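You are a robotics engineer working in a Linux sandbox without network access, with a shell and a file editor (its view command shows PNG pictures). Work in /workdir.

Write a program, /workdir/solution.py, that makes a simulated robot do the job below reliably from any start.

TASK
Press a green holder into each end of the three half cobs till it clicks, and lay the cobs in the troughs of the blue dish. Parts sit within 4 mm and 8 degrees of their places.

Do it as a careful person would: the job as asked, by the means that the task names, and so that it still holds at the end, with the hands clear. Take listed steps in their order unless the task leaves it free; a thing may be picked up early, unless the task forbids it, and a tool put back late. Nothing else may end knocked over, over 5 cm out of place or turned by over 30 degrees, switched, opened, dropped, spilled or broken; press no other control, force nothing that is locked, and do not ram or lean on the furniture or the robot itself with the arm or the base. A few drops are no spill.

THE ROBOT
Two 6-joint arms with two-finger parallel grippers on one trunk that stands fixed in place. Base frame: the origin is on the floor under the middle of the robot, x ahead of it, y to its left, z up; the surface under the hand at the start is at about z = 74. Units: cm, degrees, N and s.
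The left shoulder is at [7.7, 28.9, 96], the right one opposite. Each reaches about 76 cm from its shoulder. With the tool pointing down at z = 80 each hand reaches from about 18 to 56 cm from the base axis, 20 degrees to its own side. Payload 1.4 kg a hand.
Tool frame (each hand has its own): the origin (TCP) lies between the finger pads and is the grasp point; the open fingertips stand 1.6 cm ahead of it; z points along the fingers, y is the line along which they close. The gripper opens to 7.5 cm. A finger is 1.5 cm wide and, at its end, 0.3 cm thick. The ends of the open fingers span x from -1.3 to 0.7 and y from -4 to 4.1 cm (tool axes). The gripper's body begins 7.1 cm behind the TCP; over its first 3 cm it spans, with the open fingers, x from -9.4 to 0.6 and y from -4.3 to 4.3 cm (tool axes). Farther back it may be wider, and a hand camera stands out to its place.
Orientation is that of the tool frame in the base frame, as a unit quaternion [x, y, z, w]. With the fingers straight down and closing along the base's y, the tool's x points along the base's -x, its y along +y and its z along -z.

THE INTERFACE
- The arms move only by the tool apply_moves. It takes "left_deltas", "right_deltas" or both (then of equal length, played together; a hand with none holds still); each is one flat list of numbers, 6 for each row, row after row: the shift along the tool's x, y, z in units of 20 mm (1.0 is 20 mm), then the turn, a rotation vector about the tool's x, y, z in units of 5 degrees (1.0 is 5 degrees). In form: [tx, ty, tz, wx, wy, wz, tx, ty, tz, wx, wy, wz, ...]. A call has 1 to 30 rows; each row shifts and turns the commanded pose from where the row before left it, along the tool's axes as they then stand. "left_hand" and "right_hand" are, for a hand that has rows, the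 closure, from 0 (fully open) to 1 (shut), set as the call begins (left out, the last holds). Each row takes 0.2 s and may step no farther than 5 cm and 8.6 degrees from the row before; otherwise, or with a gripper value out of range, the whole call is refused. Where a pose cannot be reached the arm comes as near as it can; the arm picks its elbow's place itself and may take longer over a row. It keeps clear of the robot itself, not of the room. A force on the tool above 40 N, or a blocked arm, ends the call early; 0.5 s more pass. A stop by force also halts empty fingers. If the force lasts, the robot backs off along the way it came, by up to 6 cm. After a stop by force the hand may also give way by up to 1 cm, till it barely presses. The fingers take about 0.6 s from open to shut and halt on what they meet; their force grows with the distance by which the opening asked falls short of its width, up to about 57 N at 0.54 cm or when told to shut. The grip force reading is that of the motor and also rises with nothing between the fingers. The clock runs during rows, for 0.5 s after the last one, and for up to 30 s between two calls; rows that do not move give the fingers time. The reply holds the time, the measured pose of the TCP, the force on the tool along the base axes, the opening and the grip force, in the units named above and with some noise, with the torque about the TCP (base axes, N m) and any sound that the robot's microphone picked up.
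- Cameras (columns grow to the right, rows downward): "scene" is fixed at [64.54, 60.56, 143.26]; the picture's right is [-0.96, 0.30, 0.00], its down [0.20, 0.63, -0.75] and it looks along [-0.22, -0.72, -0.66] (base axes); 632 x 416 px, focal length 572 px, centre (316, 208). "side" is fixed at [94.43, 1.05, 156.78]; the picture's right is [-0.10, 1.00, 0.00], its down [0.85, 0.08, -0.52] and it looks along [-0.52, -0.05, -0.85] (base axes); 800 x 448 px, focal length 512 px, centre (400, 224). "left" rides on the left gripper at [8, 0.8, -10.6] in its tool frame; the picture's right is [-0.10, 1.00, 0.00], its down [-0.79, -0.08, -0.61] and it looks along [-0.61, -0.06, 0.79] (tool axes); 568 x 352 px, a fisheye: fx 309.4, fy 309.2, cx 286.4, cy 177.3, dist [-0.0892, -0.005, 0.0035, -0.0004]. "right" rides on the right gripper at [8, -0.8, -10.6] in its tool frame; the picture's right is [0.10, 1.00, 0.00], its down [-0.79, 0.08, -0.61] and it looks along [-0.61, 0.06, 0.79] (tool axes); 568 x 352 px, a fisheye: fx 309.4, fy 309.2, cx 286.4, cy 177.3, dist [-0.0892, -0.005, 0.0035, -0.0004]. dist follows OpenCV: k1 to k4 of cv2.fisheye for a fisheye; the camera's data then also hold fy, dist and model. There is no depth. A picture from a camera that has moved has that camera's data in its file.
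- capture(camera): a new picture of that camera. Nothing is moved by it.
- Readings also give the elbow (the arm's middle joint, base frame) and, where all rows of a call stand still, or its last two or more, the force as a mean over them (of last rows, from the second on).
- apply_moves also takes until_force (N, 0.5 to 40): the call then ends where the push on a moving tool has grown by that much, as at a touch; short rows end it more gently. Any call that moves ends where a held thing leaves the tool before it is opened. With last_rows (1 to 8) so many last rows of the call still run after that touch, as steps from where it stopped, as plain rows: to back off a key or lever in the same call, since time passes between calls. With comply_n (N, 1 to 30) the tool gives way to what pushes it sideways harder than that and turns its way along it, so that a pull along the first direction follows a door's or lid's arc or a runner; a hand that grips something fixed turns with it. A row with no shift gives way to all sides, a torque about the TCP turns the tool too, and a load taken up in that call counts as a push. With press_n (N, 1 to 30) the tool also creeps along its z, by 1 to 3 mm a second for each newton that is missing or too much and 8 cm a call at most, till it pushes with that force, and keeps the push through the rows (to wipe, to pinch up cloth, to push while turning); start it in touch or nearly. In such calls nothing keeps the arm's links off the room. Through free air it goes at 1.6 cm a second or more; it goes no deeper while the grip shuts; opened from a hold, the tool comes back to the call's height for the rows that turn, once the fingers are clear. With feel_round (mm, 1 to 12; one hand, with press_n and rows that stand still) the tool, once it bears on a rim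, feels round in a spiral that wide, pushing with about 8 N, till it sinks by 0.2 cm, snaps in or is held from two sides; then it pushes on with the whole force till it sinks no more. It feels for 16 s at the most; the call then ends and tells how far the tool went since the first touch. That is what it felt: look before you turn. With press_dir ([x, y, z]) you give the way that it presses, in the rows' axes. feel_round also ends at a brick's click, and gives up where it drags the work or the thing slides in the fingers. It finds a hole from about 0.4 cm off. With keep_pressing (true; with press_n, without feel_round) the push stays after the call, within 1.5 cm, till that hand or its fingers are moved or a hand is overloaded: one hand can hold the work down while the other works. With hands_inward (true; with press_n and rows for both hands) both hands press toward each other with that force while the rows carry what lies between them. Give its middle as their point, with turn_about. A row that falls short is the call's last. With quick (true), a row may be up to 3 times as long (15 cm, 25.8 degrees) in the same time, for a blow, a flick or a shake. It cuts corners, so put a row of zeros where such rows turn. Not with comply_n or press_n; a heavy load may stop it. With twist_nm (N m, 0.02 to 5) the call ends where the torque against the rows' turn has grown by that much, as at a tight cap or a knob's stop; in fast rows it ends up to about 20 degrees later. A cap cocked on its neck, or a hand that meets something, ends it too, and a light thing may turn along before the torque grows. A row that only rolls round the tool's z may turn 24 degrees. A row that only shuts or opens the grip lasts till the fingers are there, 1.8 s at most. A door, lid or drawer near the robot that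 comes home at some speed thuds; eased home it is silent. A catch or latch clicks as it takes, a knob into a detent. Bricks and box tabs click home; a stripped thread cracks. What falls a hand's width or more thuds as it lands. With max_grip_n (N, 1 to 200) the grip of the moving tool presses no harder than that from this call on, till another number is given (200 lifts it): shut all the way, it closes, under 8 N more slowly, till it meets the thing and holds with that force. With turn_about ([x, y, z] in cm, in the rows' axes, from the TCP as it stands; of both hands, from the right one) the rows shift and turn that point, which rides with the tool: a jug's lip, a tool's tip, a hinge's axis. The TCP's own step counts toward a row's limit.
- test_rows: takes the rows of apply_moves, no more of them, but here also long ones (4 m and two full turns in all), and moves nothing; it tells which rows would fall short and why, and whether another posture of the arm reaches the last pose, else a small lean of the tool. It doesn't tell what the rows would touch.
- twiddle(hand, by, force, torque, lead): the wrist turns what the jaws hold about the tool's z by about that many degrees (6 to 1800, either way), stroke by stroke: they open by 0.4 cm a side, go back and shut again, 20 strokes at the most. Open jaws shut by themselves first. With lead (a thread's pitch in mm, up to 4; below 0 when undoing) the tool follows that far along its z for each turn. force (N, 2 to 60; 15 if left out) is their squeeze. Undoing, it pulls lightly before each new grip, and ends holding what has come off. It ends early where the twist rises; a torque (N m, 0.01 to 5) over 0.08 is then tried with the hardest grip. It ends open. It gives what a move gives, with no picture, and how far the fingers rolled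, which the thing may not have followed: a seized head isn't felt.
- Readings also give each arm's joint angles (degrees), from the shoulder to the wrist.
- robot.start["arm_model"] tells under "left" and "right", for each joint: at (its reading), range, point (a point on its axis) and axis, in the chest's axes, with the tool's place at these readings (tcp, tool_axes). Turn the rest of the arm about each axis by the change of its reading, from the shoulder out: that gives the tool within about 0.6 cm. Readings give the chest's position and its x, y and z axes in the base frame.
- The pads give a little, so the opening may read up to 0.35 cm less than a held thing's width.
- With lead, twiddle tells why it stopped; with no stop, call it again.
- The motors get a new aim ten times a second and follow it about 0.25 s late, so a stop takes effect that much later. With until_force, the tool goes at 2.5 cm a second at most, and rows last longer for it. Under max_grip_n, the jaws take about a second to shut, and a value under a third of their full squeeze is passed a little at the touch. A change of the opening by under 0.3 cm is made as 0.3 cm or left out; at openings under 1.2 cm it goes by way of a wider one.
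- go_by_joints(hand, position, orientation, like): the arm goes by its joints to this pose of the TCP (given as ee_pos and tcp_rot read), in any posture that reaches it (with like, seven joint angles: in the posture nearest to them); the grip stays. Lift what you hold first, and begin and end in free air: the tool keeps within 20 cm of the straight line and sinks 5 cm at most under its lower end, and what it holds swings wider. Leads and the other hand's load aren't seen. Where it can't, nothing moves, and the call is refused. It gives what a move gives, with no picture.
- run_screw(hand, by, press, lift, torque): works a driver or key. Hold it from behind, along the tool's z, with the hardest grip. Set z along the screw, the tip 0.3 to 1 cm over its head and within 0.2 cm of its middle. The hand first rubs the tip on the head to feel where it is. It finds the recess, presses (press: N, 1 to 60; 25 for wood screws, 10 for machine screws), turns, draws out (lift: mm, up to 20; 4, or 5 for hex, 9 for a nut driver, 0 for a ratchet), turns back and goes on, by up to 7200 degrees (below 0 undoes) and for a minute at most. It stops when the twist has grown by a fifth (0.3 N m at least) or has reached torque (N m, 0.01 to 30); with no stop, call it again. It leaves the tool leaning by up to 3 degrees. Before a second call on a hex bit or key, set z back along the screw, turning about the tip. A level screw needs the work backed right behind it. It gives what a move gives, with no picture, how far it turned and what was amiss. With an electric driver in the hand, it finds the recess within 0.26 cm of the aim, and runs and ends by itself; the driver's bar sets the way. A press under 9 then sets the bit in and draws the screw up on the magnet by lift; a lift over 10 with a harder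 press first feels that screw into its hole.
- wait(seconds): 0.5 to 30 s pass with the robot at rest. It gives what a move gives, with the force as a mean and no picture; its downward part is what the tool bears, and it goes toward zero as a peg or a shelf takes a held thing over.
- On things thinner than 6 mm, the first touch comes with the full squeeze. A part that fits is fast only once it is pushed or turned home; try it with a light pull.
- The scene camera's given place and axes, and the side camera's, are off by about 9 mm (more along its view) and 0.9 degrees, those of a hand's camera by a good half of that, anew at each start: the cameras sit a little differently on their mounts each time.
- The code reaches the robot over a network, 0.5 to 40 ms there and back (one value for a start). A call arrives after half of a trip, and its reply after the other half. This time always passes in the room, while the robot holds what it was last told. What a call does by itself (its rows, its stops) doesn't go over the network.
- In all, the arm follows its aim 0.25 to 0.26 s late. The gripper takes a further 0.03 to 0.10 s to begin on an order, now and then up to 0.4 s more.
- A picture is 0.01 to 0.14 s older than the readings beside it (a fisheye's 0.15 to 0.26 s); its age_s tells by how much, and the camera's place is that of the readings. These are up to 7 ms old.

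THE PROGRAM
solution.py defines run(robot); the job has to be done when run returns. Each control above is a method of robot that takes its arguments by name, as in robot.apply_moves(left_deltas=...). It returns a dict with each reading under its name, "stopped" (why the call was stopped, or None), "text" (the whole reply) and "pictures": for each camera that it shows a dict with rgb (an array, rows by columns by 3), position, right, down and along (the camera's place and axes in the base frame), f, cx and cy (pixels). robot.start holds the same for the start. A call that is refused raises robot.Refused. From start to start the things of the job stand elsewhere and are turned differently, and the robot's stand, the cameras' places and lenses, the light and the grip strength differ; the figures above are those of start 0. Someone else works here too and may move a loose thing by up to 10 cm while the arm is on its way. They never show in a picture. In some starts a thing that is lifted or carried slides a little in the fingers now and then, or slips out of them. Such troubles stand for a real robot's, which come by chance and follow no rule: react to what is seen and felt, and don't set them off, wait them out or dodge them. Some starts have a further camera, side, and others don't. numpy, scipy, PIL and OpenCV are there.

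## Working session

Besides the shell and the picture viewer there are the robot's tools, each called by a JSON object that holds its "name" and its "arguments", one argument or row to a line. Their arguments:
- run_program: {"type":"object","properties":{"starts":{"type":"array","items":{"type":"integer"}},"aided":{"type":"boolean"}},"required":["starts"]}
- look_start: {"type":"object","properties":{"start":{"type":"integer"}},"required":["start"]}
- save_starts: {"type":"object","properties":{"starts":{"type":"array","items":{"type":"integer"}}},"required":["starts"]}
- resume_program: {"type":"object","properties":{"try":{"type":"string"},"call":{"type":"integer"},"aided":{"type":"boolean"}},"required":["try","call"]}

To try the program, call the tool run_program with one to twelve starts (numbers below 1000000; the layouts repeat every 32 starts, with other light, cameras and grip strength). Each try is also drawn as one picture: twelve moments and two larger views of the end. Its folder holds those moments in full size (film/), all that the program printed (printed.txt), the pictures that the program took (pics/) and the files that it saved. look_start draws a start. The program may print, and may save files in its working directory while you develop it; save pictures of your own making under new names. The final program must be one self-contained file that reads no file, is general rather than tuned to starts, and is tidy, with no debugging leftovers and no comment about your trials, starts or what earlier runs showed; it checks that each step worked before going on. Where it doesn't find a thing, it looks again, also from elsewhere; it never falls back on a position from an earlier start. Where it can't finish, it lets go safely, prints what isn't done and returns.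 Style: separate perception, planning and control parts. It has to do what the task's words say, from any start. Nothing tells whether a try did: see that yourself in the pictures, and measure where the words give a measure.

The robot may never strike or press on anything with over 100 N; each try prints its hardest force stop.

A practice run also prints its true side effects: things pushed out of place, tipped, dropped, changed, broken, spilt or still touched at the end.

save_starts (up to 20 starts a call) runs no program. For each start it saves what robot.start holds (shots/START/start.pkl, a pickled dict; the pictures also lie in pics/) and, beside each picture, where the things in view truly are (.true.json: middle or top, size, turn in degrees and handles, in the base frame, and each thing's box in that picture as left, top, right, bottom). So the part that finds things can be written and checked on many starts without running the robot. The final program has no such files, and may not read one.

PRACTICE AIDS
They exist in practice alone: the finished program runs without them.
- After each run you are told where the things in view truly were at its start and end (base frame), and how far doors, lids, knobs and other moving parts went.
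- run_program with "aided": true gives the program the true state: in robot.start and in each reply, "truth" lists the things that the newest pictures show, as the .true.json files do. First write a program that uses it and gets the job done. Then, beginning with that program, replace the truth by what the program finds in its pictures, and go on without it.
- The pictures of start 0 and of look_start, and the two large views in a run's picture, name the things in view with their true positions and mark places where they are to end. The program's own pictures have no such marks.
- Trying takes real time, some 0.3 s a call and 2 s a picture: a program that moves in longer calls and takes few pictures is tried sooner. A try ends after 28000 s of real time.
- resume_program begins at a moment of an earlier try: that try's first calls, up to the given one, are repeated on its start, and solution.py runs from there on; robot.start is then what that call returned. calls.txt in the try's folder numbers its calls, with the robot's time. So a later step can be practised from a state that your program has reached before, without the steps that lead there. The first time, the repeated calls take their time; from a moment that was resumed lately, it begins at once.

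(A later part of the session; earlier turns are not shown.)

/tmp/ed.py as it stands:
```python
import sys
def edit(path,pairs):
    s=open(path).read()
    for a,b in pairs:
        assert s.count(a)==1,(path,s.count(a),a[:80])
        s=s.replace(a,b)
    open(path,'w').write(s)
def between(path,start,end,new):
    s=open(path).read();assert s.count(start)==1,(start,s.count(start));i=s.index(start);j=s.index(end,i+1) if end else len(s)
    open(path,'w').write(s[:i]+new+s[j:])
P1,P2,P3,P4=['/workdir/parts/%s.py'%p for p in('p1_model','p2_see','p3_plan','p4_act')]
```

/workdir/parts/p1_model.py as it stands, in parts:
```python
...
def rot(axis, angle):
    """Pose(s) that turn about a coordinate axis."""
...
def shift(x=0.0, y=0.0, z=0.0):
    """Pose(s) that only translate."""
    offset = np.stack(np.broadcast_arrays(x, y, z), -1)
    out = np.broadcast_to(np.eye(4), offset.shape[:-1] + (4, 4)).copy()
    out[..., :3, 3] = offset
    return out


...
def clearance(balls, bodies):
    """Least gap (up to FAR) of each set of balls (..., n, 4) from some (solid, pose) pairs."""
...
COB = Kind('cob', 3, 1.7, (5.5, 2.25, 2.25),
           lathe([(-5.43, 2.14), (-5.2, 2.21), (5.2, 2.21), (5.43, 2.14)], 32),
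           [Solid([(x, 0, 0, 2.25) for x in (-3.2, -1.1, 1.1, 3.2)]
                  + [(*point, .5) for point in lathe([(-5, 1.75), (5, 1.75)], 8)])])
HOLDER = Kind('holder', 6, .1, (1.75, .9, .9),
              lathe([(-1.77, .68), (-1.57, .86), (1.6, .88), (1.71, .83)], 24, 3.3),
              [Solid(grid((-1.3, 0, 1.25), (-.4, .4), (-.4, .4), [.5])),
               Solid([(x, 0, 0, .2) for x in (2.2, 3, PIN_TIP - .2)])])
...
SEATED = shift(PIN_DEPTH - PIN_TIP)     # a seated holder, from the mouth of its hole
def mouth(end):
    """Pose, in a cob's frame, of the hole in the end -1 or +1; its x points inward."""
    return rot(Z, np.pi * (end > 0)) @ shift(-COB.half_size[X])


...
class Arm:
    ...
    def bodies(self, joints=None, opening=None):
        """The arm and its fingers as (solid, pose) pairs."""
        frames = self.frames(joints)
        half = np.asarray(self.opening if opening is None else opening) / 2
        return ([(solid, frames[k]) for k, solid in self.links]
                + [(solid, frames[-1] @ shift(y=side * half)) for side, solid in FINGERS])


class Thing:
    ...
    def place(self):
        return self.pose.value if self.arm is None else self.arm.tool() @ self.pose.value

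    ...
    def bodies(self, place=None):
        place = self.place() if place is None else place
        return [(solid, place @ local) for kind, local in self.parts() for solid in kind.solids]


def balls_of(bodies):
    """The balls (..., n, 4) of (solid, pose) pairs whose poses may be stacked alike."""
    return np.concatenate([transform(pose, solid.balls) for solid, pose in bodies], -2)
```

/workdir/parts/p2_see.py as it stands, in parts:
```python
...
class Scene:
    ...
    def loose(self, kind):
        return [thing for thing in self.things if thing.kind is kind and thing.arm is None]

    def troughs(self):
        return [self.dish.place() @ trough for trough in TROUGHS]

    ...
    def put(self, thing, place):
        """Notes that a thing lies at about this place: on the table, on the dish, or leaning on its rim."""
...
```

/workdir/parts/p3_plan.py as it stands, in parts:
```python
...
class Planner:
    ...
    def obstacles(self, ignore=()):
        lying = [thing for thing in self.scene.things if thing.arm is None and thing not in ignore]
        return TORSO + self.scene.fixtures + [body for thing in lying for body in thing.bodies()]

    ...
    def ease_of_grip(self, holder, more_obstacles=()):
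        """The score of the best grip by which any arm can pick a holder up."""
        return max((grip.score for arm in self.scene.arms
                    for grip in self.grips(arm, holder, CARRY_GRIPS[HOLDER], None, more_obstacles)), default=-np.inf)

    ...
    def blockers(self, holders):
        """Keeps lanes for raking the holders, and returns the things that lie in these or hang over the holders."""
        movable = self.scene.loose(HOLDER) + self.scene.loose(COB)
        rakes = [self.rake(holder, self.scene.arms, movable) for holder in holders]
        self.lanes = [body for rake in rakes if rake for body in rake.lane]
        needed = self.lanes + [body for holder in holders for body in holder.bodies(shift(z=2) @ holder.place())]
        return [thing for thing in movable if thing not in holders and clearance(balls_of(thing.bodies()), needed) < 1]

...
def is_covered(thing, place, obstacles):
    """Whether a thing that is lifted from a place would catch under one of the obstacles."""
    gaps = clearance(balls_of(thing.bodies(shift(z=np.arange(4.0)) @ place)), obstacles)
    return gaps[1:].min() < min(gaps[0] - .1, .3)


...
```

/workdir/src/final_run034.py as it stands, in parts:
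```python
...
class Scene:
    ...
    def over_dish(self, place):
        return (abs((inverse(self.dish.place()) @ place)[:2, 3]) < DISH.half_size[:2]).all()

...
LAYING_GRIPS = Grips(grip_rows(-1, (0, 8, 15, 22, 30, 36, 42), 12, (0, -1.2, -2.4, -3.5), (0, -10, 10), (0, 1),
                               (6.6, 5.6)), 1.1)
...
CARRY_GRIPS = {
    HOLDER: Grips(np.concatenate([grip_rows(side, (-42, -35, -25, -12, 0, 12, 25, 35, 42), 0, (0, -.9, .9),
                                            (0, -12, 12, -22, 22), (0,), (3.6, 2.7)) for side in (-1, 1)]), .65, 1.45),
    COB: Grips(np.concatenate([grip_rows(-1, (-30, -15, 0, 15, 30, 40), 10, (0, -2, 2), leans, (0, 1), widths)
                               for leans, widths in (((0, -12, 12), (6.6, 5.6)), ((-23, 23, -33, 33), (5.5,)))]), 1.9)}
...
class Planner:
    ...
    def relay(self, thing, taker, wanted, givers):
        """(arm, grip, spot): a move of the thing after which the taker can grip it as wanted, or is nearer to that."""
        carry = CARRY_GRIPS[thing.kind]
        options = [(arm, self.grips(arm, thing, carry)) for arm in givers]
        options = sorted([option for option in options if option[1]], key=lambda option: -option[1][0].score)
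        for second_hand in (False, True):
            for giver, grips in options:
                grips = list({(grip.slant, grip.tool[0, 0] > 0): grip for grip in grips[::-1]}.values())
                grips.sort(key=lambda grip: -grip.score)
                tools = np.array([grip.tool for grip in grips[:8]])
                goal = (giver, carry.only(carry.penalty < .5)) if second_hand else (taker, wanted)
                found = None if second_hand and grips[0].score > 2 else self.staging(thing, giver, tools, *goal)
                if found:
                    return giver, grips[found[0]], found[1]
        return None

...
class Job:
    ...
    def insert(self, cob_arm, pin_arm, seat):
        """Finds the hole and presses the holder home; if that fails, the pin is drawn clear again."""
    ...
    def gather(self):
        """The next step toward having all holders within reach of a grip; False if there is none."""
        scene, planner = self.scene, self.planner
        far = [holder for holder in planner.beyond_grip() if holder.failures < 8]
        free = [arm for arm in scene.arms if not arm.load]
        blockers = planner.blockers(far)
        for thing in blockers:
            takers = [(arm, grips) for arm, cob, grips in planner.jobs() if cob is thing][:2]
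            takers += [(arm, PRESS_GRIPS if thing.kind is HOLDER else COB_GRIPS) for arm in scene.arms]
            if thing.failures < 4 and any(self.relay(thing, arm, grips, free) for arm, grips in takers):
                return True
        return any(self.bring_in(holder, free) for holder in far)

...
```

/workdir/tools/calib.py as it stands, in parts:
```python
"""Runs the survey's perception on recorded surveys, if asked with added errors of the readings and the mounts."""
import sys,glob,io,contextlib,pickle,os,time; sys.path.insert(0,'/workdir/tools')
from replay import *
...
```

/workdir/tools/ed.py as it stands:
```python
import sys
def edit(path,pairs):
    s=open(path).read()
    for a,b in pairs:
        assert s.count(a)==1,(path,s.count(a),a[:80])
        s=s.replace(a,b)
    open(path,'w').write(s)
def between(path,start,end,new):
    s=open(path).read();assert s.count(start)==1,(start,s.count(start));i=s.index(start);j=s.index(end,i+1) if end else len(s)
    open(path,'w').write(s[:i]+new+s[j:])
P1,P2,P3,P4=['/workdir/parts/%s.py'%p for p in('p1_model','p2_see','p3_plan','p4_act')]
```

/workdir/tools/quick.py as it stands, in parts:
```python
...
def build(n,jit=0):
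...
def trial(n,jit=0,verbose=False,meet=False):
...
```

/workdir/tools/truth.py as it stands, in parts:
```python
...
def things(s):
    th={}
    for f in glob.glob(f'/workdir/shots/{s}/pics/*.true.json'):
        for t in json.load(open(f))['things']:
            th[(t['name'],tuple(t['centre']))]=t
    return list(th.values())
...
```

```bash
cd /workdir && grep -v '^   \(push\|held\|!\|settle\)' runs/038_start1050/log.txt | cut -c1-170 | head -50; echo ======; grep -v '^   \(push\|held\|!\|settle\)' runs/039_start1050/log.txt | cut -c1-170 | head -50; cat /tmp/q_after.txt | cut -c1-120
```

```text
1 t658 survey
   things  missing ['cob', 'cob', 'cob', 'holder', 'holder', 'dish']
Trouble: the dish was not found
19 t678 recover
23 t678 survey
   things d10[60.  4.] c12[43. 11.] c13[56. 10.] c11[64. -1.] h14[65. 16.]v1.4 h15[50. -8.]v0.4 missing []
Trouble: the views of the parts do not agree
64 t753 recover
68 t753 survey
   things  missing ['cob', 'cob', 'cob', 'holder', 'holder', 'dish']
Trouble: the dish was not found
84 t772 recover
88 t772 survey
   things d10[60.  5.] c12[43. 12.] h14[50. -7.]v0.0 h15[64. 17.]v1.0 missing ['cob', 'cob']
129 t832 hunt
   things d10[60.  5.] c12[43. 12.] h14[50. -7.]v0.2 h15[64. 17.]v2.1 c11[55. 10.] c13[64.  0.] missing []
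143 t857 hunt
   things d10[60.  5.] h15[64. 17.]v2.6 c12[43. 12.] c13[64.  0.] c11[55. 10.] h14[50. -7.]v0.1 missing []
151 t864 hunt
   things d10[60.  5.] h15[64. 17.]v3.3 c12[43. 12.] c11[55. 10.] h14[50. -7.]v0.0 c13[64.  0.] missing []
161 t874 hunt
   things d10[60.  5.] h15[64. 17.]v3.7 c12[43. 12.] c11[55. 10.] c13[64.  0.] h14[50. -7.]v0.0 missing []
169 t883 hunt
   things d10[60.  5.] h15[64. 17.]v4.5 c11[55. 10.] c12[43. 12.] h14[50. -7.]v0.1 c13[64.  0.] missing []
183 t906 hunt
   things d10[60.  5.] h15[64. 17.]v5.4 c12[43. 12.] c13[64.  0.] h14[50. -7.]v0.1 c11[55. 10.] missing []
Trouble: out of reach, approached as far as the arm can: row 5 (row 5: the arm would meet the other arm; short by 0.4 cm and 3.0 degrees)
190 t913 recover
Trouble: it found no way there; nothing moved
199 t919 hunt
Trouble: it found no way there; nothing moved
   things d10[60.  5.] h15[64. 17.]v6.4 c12[43. 12.] h14[50. -7.]v0.1 c13[64.  0.] c11[55. 10.] missing []
Trouble: the right arm did not get to where it was sent
206 t925 recover
Trouble: it found no way there; nothing moved
Trouble: out of reach, approached as far as the arm can: row 10 (row 10: the arm would meet the other arm; short by 0.6 cm and 7.0 degrees)
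211 t928 recover
Trouble: it found no way there; nothing moved
Trouble: out of reach, approached as far as the arm can: row 1 (row 1: the arm would meet the other arm; short by 0.5 cm and 7.0 degrees)
216 t930 recover
Trouble: it found no way there; nothing moved
222 t933 rake h15[64. 17.]
222 t933 rake h15[64. 17.]
222 t933 take R h14[50. -7.] slant20/open4.0/sc3.2
   lying 226 holder m0.64 v0.00  true-est [-12.79   2.     2.  ] 
Trouble: a holder is not where it was
227 t943 recover
233 t947 hunt
   things d10[60.  5.] h15[64. 17.]v7.5 c12[43. 12.] c13[64.  0.] c11[55. 10.] h14[50. -7.]v0.0 missing []
239 t952 hunt
======
1 t820 survey
   things d10[58.  2.] c12[45. 11.] c11[48. -2.] h14[64. 19.]v2.8 h15[52. -8.]v0.6 missing ['cob']
Trouble: the views of the parts do not agree
38 t883 recover
42 t883 survey
   things d10[58.  3.] c13[63. -1.] c12[47. -1.] h14[52. -8.]v1.1 h15[64. 20.]v2.1 missing ['cob']
Trouble: the views of the parts do not agree
77 t951 recover
81 t951 survey
   things d10[58.  3.] c12[45. 11.] c11[48. -1.] c13[64. -1.] h14[52. -8.]v0.6 h15[64. 19.]v1.6 missing []
116 t1017 take L c11[48. -1.] slant15/open6.6/sc3.2
   lying 117 cob m1.00   true-est [-1.07 -0.73  0.01] misfit 8.84 14.2
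   attach [-0.11  1.08] t-15.1 w4.46 lean10 tip2.41
124 t1045 lay L
   lying 128 dish m1.00   true-est [-1.22 -0.89 -0.06] 
   lying 135 cob m0.99   true-est [-1.14 -0.85 -0.1 ] misfit 0.12 0.3
136 t1059 take L h14[52. -8.] slant34/open4.0/sc2.9
   lying 137 holder m1.00 v0.66  true-est [-1.29 -0.65 -0.01] 
   attach [-0.36  1.21] t34.0 w1.71 lean-0 tip0.13
145 t1073 take R c12[45. 11.] slant30/open6.6/sc3.2
   lying 147 cob m1.00   true-est [-1.11 -0.8   0.08] 
   attach [-0.27  0.79] t30.0 w4.46 lean-0 tip1.16
155 t1092 press R L
182 t1137 take L h15[64. 19.] slant34/open4.0/sc2.9
   lying 183 holder m1.00 v2.08  true-est [-1.11 -0.96  0.  ] 
   attach [-0.39  1.22] t34.2 w1.69 lean0 tip0.11
192 t1152 press R L
219 t1196 lay R
   lying 223 dish m0.59   true-est [-1.11 -0.64 -0.05] 
   lying 239 cob m0.98   true-est [-1.22 -0.81 -0.1 ] misfit 0.03 0.3
240 t1222 review
   fits 0.17 0.18 0.10
Done.
0 OK 20s {'dr': 2, 'ca': 6, 'se': 0} cobs R R R L {}
1 OK 12s {'dr': 1, 'ca': 2, 'se': 0} cobs R R L {}
2 OK 19s {'dr': 2, 'ca': 6, 'se': 0} cobs L R R R {}
3 OK 61s {'dr': 3, 'ca': 8, 'se': 0} cobs L L L R R R {}
4 OK 18s {'dr': 1, 'ca': 5, 'se': 0} cobs R R L {}
5 OK 12s {'dr': 1, 'ca': 6, 'se': 0} cobs L R R L {}
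6 OK 16s {'dr': 2, 'ca': 6, 'se': 0} cobs L R R R {}
7 OK 15s {'dr': 1, 'ca': 4, 'se': 0} cobs R R L {}
8 OK 10s {'dr': 0, 'ca': 5, 'se': 0} cobs R R L {}
9 OK 24s {'dr': 1, 'ca': 4, 'se': 0} cobs R R L {}
10 OK 13s {'dr': 1, 'ca': 5, 'se': 0} cobs R R L {}
11 OK 10s {'dr': 0, 'ca': 3, 'se': 0} cobs R L L R {}
12 OK 11s {'dr': 0, 'ca': 5, 'se': 0} cobs R R L {}
13 OK 12s {'dr': 0, 'ca': 6, 'se': 0} cobs L L L {}
14 OK 10s {'dr': 0, 'ca': 6, 'se': 0} cobs L L L {}
15 OK 36s {'dr': 3, 'ca': 8, 'se': 1} cobs R R L L R {}
16 OK 13s {'dr': 0, 'ca': 5, 'se': 0} cobs R R L {}
17 OK 12s {'dr': 1, 'ca': 6, 'se': 0} cobs L R R L {}
18 OK 11s {'dr': 0, 'ca': 6, 'se': 0} cobs L L L {}
19 OK 12s {'dr': 2, 'ca': 4, 'se': 0} cobs L R L R {}
20 OK 29s {'dr': 2, 'ca': 8, 'se': 2} cobs L R R L L {}
21 OK 16s {'dr': 1, 'ca': 5, 'se': 0} cobs R R L {}
22 OK 16s {'dr': 0, 'ca': 8, 'se': 0} cobs L L L L {}
23 OK 24s {'dr': 1, 'ca': 6, 'se': 1} cobs R R L L {} caLl:h8/11
24 OK 24s {'dr': 1, 'ca': 7, 'se': 0} cobs L R R L {} caLl:h4/27 taRl:c4/15
25 OK 22s {'dr': 2, 'ca': 7, 'se': 0} cobs L L R R L {}
26 OK 26s {'dr': 3, 'ca': 9, 'se': 2} cobs L L L R R R L {}
27 OK 8s {'dr': 1, 'ca': 6, 'se': 1} cobs L R R L R {}
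28 OK 16s {'dr': 2, 'ca': 6, 'se': 0} cobs L L R R L {}
29 OK 13s {'dr': 1, 'ca': 7, 'se': 0} cobs L R R L {}
30 OK 5s {'dr': 0, 'ca': 4, 'se': 0} cobs R R L {}
31 OK 8s {'dr': 0, 'ca': 7, 'se': 0} cobs L L L L {}
```

```bash
cd /workdir && export OMP_NUM_THREADS=1 && python3 - <<'P'
import sys;sys.path.insert(0,'tools')
from ed import *
edit(P4,[
('''        blockers = planner.blockers(far)
        for thing in blockers:
''','''        for thing in planner.blockers([holder for holder in far if planner.ease_of_grip(holder) <= 0]):
'''),
])
P
timeout 570 python3 tools/quick.py $(seq 0 31) > /tmp/q_after2.txt; paste <(cut -c1-70 /tmp/q_before.txt) <(cut -c1-120 /tmp/q_after2.txt) | sed "s/'//g"
```

```text
0 OK 15s {dr: 2, ca: 6, se: 0} cobs L R R L {}	0 OK 15s {dr: 2, ca: 6, se: 0} cobs R R R L {}
1 OK 10s {dr: 1, ca: 2, se: 0} cobs R R L {}	1 OK 9s {dr: 1, ca: 2, se: 0} cobs R R L {}
2 OK 16s {dr: 2, ca: 6, se: 0} cobs L R R R {}	2 OK 15s {dr: 2, ca: 6, se: 0} cobs L R R R {}
3 OK 18s {dr: 2, ca: 5, se: 0} cobs L L R R L {}	3 OK 29s {dr: 3, ca: 8, se: 0} cobs L L R R L {}
4 OK 16s {dr: 1, ca: 5, se: 0} cobs R R L {}	4 OK 14s {dr: 1, ca: 5, se: 0} cobs R R L {}
5 OK 10s {dr: 1, ca: 6, se: 0} cobs L R R L {}	5 OK 11s {dr: 1, ca: 6, se: 0} cobs L R R L {}
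6 OK 15s {dr: 2, ca: 6, se: 0} cobs L R R R {}	6 OK 16s {dr: 2, ca: 6, se: 0} cobs L R R R {}
7 OK 13s {dr: 1, ca: 4, se: 0} cobs R R L {}	7 OK 13s {dr: 1, ca: 4, se: 0} cobs R R L {}
8 OK 9s {dr: 0, ca: 5, se: 0} cobs R R L {}	8 OK 9s {dr: 0, ca: 5, se: 0} cobs R R L {}
9 OK 7s {dr: 1, ca: 4, se: 0} cobs R R L {}	9 OK 16s {dr: 1, ca: 4, se: 0} cobs R R L {}
10 OK 12s {dr: 1, ca: 5, se: 0} cobs R R L {}	10 OK 11s {dr: 1, ca: 5, se: 0} cobs R R L {}
11 OK 12s {dr: 0, ca: 3, se: 0} cobs R L L R {}	11 OK 9s {dr: 0, ca: 3, se: 0} cobs R L L R {}
12 OK 10s {dr: 0, ca: 5, se: 0} cobs R R L {}	12 OK 10s {dr: 0, ca: 5, se: 0} cobs R R L {}
13 OK 9s {dr: 0, ca: 6, se: 0} cobs L L L {}	13 OK 11s {dr: 0, ca: 6, se: 0} cobs L L L {}
14 OK 8s {dr: 0, ca: 6, se: 0} cobs L L L {}	14 OK 9s {dr: 0, ca: 6, se: 0} cobs L L L {}
15 OK 35s {dr: 3, ca: 8, se: 1} cobs R R L L R {}	15 OK 33s {dr: 3, ca: 8, se: 1} cobs R R L L R {}
16 OK 8s {dr: 0, ca: 4, se: 0} cobs R R L {}	16 OK 12s {dr: 0, ca: 5, se: 0} cobs R R L {}
17 OK 11s {dr: 1, ca: 6, se: 0} cobs L R R L {}	17 OK 13s {dr: 1, ca: 6, se: 0} cobs L R R L {}
18 OK 9s {dr: 0, ca: 6, se: 0} cobs L L L {}	18 OK 12s {dr: 0, ca: 6, se: 0} cobs L L L {}
19 OK 11s {dr: 2, ca: 4, se: 0} cobs L R L R {}	19 OK 13s {dr: 2, ca: 4, se: 0} cobs L R L R {}
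20 OK 27s {dr: 2, ca: 9, se: 2} cobs L R R L L {}	20 OK 27s {dr: 2, ca: 8, se: 2} cobs L R R L L {}
21 OK 14s {dr: 1, ca: 5, se: 0} cobs R R L {}	21 OK 15s {dr: 1, ca: 5, se: 0} cobs R R L {}
22 OK 8s {dr: 0, ca: 6, se: 0} cobs L L L {}	22 OK 13s {dr: 0, ca: 7, se: 0} cobs L L L {}
23 OK 23s {dr: 1, ca: 6, se: 1} cobs R R L L {}	23 OK 26s {dr: 1, ca: 6, se: 1} cobs R R L L {} caLl:h8/11
24 OK 23s {dr: 1, ca: 7, se: 0} cobs L R R L {} caLl:h4/27 taRl:	24 OK 24s {dr: 1, ca: 7, se: 0} cobs L R R L {} caLl:h4/27 taRl:c4/15
25 OK 19s {dr: 2, ca: 5, se: 0} cobs L R R L {}	25 OK 21s {dr: 2, ca: 6, se: 0} cobs L R R L {}
26 OK 23s {dr: 3, ca: 9, se: 2} cobs L L L R R L L {} taRl:c14/1	26 OK 25s {dr: 3, ca: 9, se: 2} cobs L L L R R R L {}
27 OK 12s {dr: 1, ca: 6, se: 1} cobs L R R L R {}	27 OK 13s {dr: 1, ca: 6, se: 1} cobs L R R L R {}
28 OK 21s {dr: 2, ca: 6, se: 0} cobs L L R R L {}	28 OK 19s {dr: 2, ca: 5, se: 0} cobs L R R L {}
29 OK 25s {dr: 1, ca: 6, se: 0} cobs R R L {}	29 OK 20s {dr: 1, ca: 6, se: 0} cobs R R L {}
30 OK 7s {dr: 0, ca: 4, se: 0} cobs R R L {}	30 OK 7s {dr: 0, ca: 4, se: 0} cobs R R L {}
31 OK 10s {dr: 0, ca: 7, se: 0} cobs L L L L {}	31 OK 11s {dr: 0, ca: 7, se: 0} cobs L L L L {}
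```

```bash
cd /workdir && export OMP_NUM_THREADS=1 && cat > /tmp/t2.py <<'P'
import sys;sys.path.insert(0,'/workdir/tools')
from quick import *
import quick
def make(k,end):
    def b(n,jit=0):
        job=build(n,jit);sc=job.scene;r=np.random.default_rng(n*10+k*2+end+1);T=sc.troughs()
        C=sc.loose(COB);H=sc.loose(HOLDER)
        for c,j in zip(C[::-1],(k,(k+1)%3)):
            c.holders={e:mouth(e)@SEATED for e in(-1,1)};sc.put(c,T[j])
        H.sort(key=lambda h:np.linalg.norm((h.place()-sc.arms[1].root.value)[:3,3]))
        for h in H[2:]: sc.things.remove(h)
        while True:
            P=T[k]@shift(end*r.uniform(8.5,11),r.uniform(-1.5,1.5))@rot(Z,r.uniform(0,6.3));h=H[1];sc.put(h,P)
            if clearance(balls_of(h.bodies()),sc.dish.bodies()+[b for t in (C[0],H[0]) for b in t.bodies()])>.1 and is_covered(h,h.place(),job.planner.obstacles([h])): break
        return job
    return b
for n in (26,13,5,20):
    for k in range(3):
        for end in(-1,1):
            quick.build=make(k,end);print(k,end,end=' ');trial(n)
P
timeout 570 python3 /tmp/t2.py | cut -c1-200
```

```text
0 -1 26 FAIL 10s {'dr': 0, 'ca': 3, 'se': 1} cobs L L {}
     d[60.7  3.5]@-140 c2[60.7  3.5]@-140 c2[56.5  8.5]@-140 h[63.7 14.6]@95 c1[42.8 11.1]@60
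0 1 26 OK 7s {'dr': 1, 'ca': 3, 'se': 1} cobs L L R {}
1 -1 26 FAIL 7s {'dr': 0, 'ca': 2, 'se': 1} cobs L {}
     d[60.7  3.5]@-140 c2[64.9 -1.5]@-140 c2[60.7  3.5]@-140 h[69.  10.1]@-180 c1[62.8 23.1]@-180
1 1 26 OK 3s {'dr': 1, 'ca': 1, 'se': 0} cobs L {}
2 -1 26 FAIL 4s {'dr': 0, 'ca': 2, 'se': 1} cobs L {}
     d[60.7  3.5]@-140 c2[56.5  8.5]@-140 c2[64.9 -1.5]@-140 h[72.1  4.6]@-15 c1[58.8 23.1]@-150
2 1 26 FAIL 14s {'dr': 0, 'ca': 2, 'se': 1} cobs L {}
     d[60.7  3.5]@-140 c2[56.5  8.5]@-140 c2[64.9 -1.5]@-140 h[57.6 -7.8]@-111 c1[62.8 23.1]@-180
0 -1 13 FAIL 10s {'dr': 0, 'ca': 2, 'se': 1} cobs L {}
     d[38.  39.7]@-92 c2[38.  39.7]@-92 c2[31.5 39.9]@-92 h[30.5 49.6]@18 c1[35.8 60.4]@165
0 1 13 FAIL 11s {'dr': 0, 'ca': 2, 'se': 1} cobs L {}
     d[38.  39.7]@-92 c2[38.  39.7]@-92 c2[31.5 39.9]@-92 h[32.1 31. ]@177 c1[25.8 58.4]@-150
1 -1 13 FAIL 10s {'dr': 0, 'ca': 2, 'se': 1} cobs L {}
     d[38.  39.7]@-92 c2[44.5 39.5]@-92 c2[38.  39.7]@-92 h[39.2 48.5]@177 c1[29.8 60.4]@-180
1 1 13 OK 5s {'dr': 1, 'ca': 3, 'se': 0} cobs L {}
2 -1 13 OK 4s {'dr': 1, 'ca': 2, 'se': 0} cobs L {}
2 1 13 OK 4s {'dr': 1, 'ca': 2, 'se': 0} cobs L {}
0 -1 5 OK 5s {'dr': 1, 'ca': 2, 'se': 0} cobs L R {}
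0 1 5 FAIL 24s {'dr': 0, 'ca': 3, 'se': 1} cobs L R {}
     d[56.8 -1.6]@-135 c2[56.8 -1.6]@-135 c2[52.2  3. ]@-135 h[44.4 -2.7]@-47 c1[ 44.1 -14.5]@-15
1 -1 5 FAIL 14s {'dr': 0, 'ca': 3, 'se': 1} cobs L L {}
     d[56.8 -1.6]@-135 c2[61.4 -6.2]@-135 c2[56.8 -1.6]@-135 h[64.1  5.3]@53 c1[40.1  5.5]@45
1 1 5 OK 4s {'dr': 1, 'ca': 2, 'se': 0} cobs L {}
2 -1 5 FAIL 10s {'dr': 0, 'ca': 3, 'se': 1} cobs L R {}
     d[56.8 -1.6]@-135 c2[52.2  3. ]@-135 c2[61.4 -6.2]@-135 h[67.6  1.7]@29 c1[ 44.1 -12.5]@-45
2 1 5 OK 7s {'dr': 2, 'ca': 2, 'se': 0} cobs L R {}
0 -1 20 FAIL 8s {'dr': 0, 'ca': 3, 'se': 1} cobs L L {}
     d[61.6  6.3]@-137 c2[61.6  6.3]@-137 c2[57.1 11.1]@-137 h[63.7 17.8]@-50 c1[45.  13.8]@-135
0 1 20 FAIL 13s {'dr': 0, 'ca': 2, 'se': 1} cobs L {}
     d[61.6  6.3]@-137 c2[61.6  6.3]@-137 c2[57.1 11.1]@-137 h[50.2  4.8]@157 c1[53.  21.8]@-135
1 -1 20 FAIL 6s {'dr': 0, 'ca': 2, 'se': 1} cobs L {}
     d[61.6  6.3]@-137 c2[66.1  1.5]@-137 c2[61.6  6.3]@-137 h[68.3 12.8]@157 c1[53.  21.8]@-135
1 1 20 FAIL 17s {'dr': 0, 'ca': 2, 'se': 1} cobs L {}
     d[61.6  6.3]@-137 c2[66.1  1.5]@-137 c2[61.6  6.3]@-137 h[54.   1.2]@-64 c1[53.  21.8]@-135
2 -1 20 FAIL 5s {'dr': 0, 'ca': 3, 'se': 1} cobs L L {}
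     d[61.6  6.3]@-137 c2[57.1 11.1]@-137 c2[66.1  1.5]@-137 h[73.9  7.5]@86 c1[43.  11.8]@60
2 1 20 OK 4s {'dr': 1, 'ca': 3, 'se': 1} cobs L L {}
```

```bash
cd /workdir && export OMP_NUM_THREADS=1 && cp src/final_run034.py solution.py && python3 - <<'P'
import sys;sys.path.insert(0,'tools')
from ed import *
edit(P3,[
('''        carry = CARRY_GRIPS[thing.kind]
''','''        carry = LAYING_GRIPS if thing.kind is COB and self.scene.over_dish(thing.place()) else CARRY_GRIPS[thing.kind]
'''),
])
P
timeout 570 python3 /tmp/t2.py | cut -c1-200
```

```text
0 -1 26 OK 6s {'dr': 1, 'ca': 4, 'se': 0} cobs L L R L {}
0 1 26 OK 6s {'dr': 0, 'ca': 4, 'se': 0} cobs L R L {}
1 -1 26 OK 6s {'dr': 0, 'ca': 5, 'se': 1} cobs R L L L {}
1 1 26 OK 7s {'dr': 0, 'ca': 5, 'se': 1} cobs R L L L {}
2 -1 26 OK 21s {'dr': 3, 'ca': 5, 'se': 1} cobs L R L R L R L {}
2 1 26 OK 6s {'dr': 0, 'ca': 5, 'se': 1} cobs R R L L {}
0 -1 13 OK 6s {'dr': 0, 'ca': 4, 'se': 0} cobs L L L {}
0 1 13 OK 7s {'dr': 1, 'ca': 3, 'se': 0} cobs L L L {}
1 -1 13 OK 7s {'dr': 1, 'ca': 3, 'se': 0} cobs L L L {}
1 1 13 OK 7s {'dr': 0, 'ca': 4, 'se': 0} cobs L L L {}
2 -1 13 OK 11s {'dr': 1, 'ca': 4, 'se': 0} cobs L L L {}
2 1 13 OK 7s {'dr': 0, 'ca': 4, 'se': 0} cobs L L L {}
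0 -1 5 OK 7s {'dr': 0, 'ca': 4, 'se': 0} cobs L R R R {}
0 1 5 OK 6s {'dr': 0, 'ca': 3, 'se': 0} cobs R R L {}
1 -1 5 OK 8s {'dr': 1, 'ca': 3, 'se': 0} cobs L R R R {}
1 1 5 OK 8s {'dr': 0, 'ca': 4, 'se': 0} cobs R L L R {}
2 -1 5 FAIL 261s {'dr': 0, 'ca': 32, 'se': 1} cobs L R L R L R L R L R L R L R L R L R L R L R L R L R L R L R L R L R L R L R L R L R L R L R L R L R L R L R L R L R L R L {}
     d[56.8 -1.6]@-135 c[38.1  7.5]@45 c2[36.1 -6.5]@150 c2[61.4 -6.2]@-135 h[ 34.7 -15.4]@-156 h[67.6  1.7]@29
2 1 5 OK 14s {'dr': 1, 'ca': 4, 'se': 0} cobs R L L R {}
0 -1 20 OK 5s {'dr': 0, 'ca': 5, 'se': 0} cobs L L R L {}
0 1 20 OK 6s {'dr': 0, 'ca': 4, 'se': 0} cobs L R L {}
1 -1 20 OK 6s {'dr': 0, 'ca': 6, 'se': 2} cobs L L L L L {}
1 1 20 OK 5s {'dr': 0, 'ca': 5, 'se': 1} cobs L L L L {}
```

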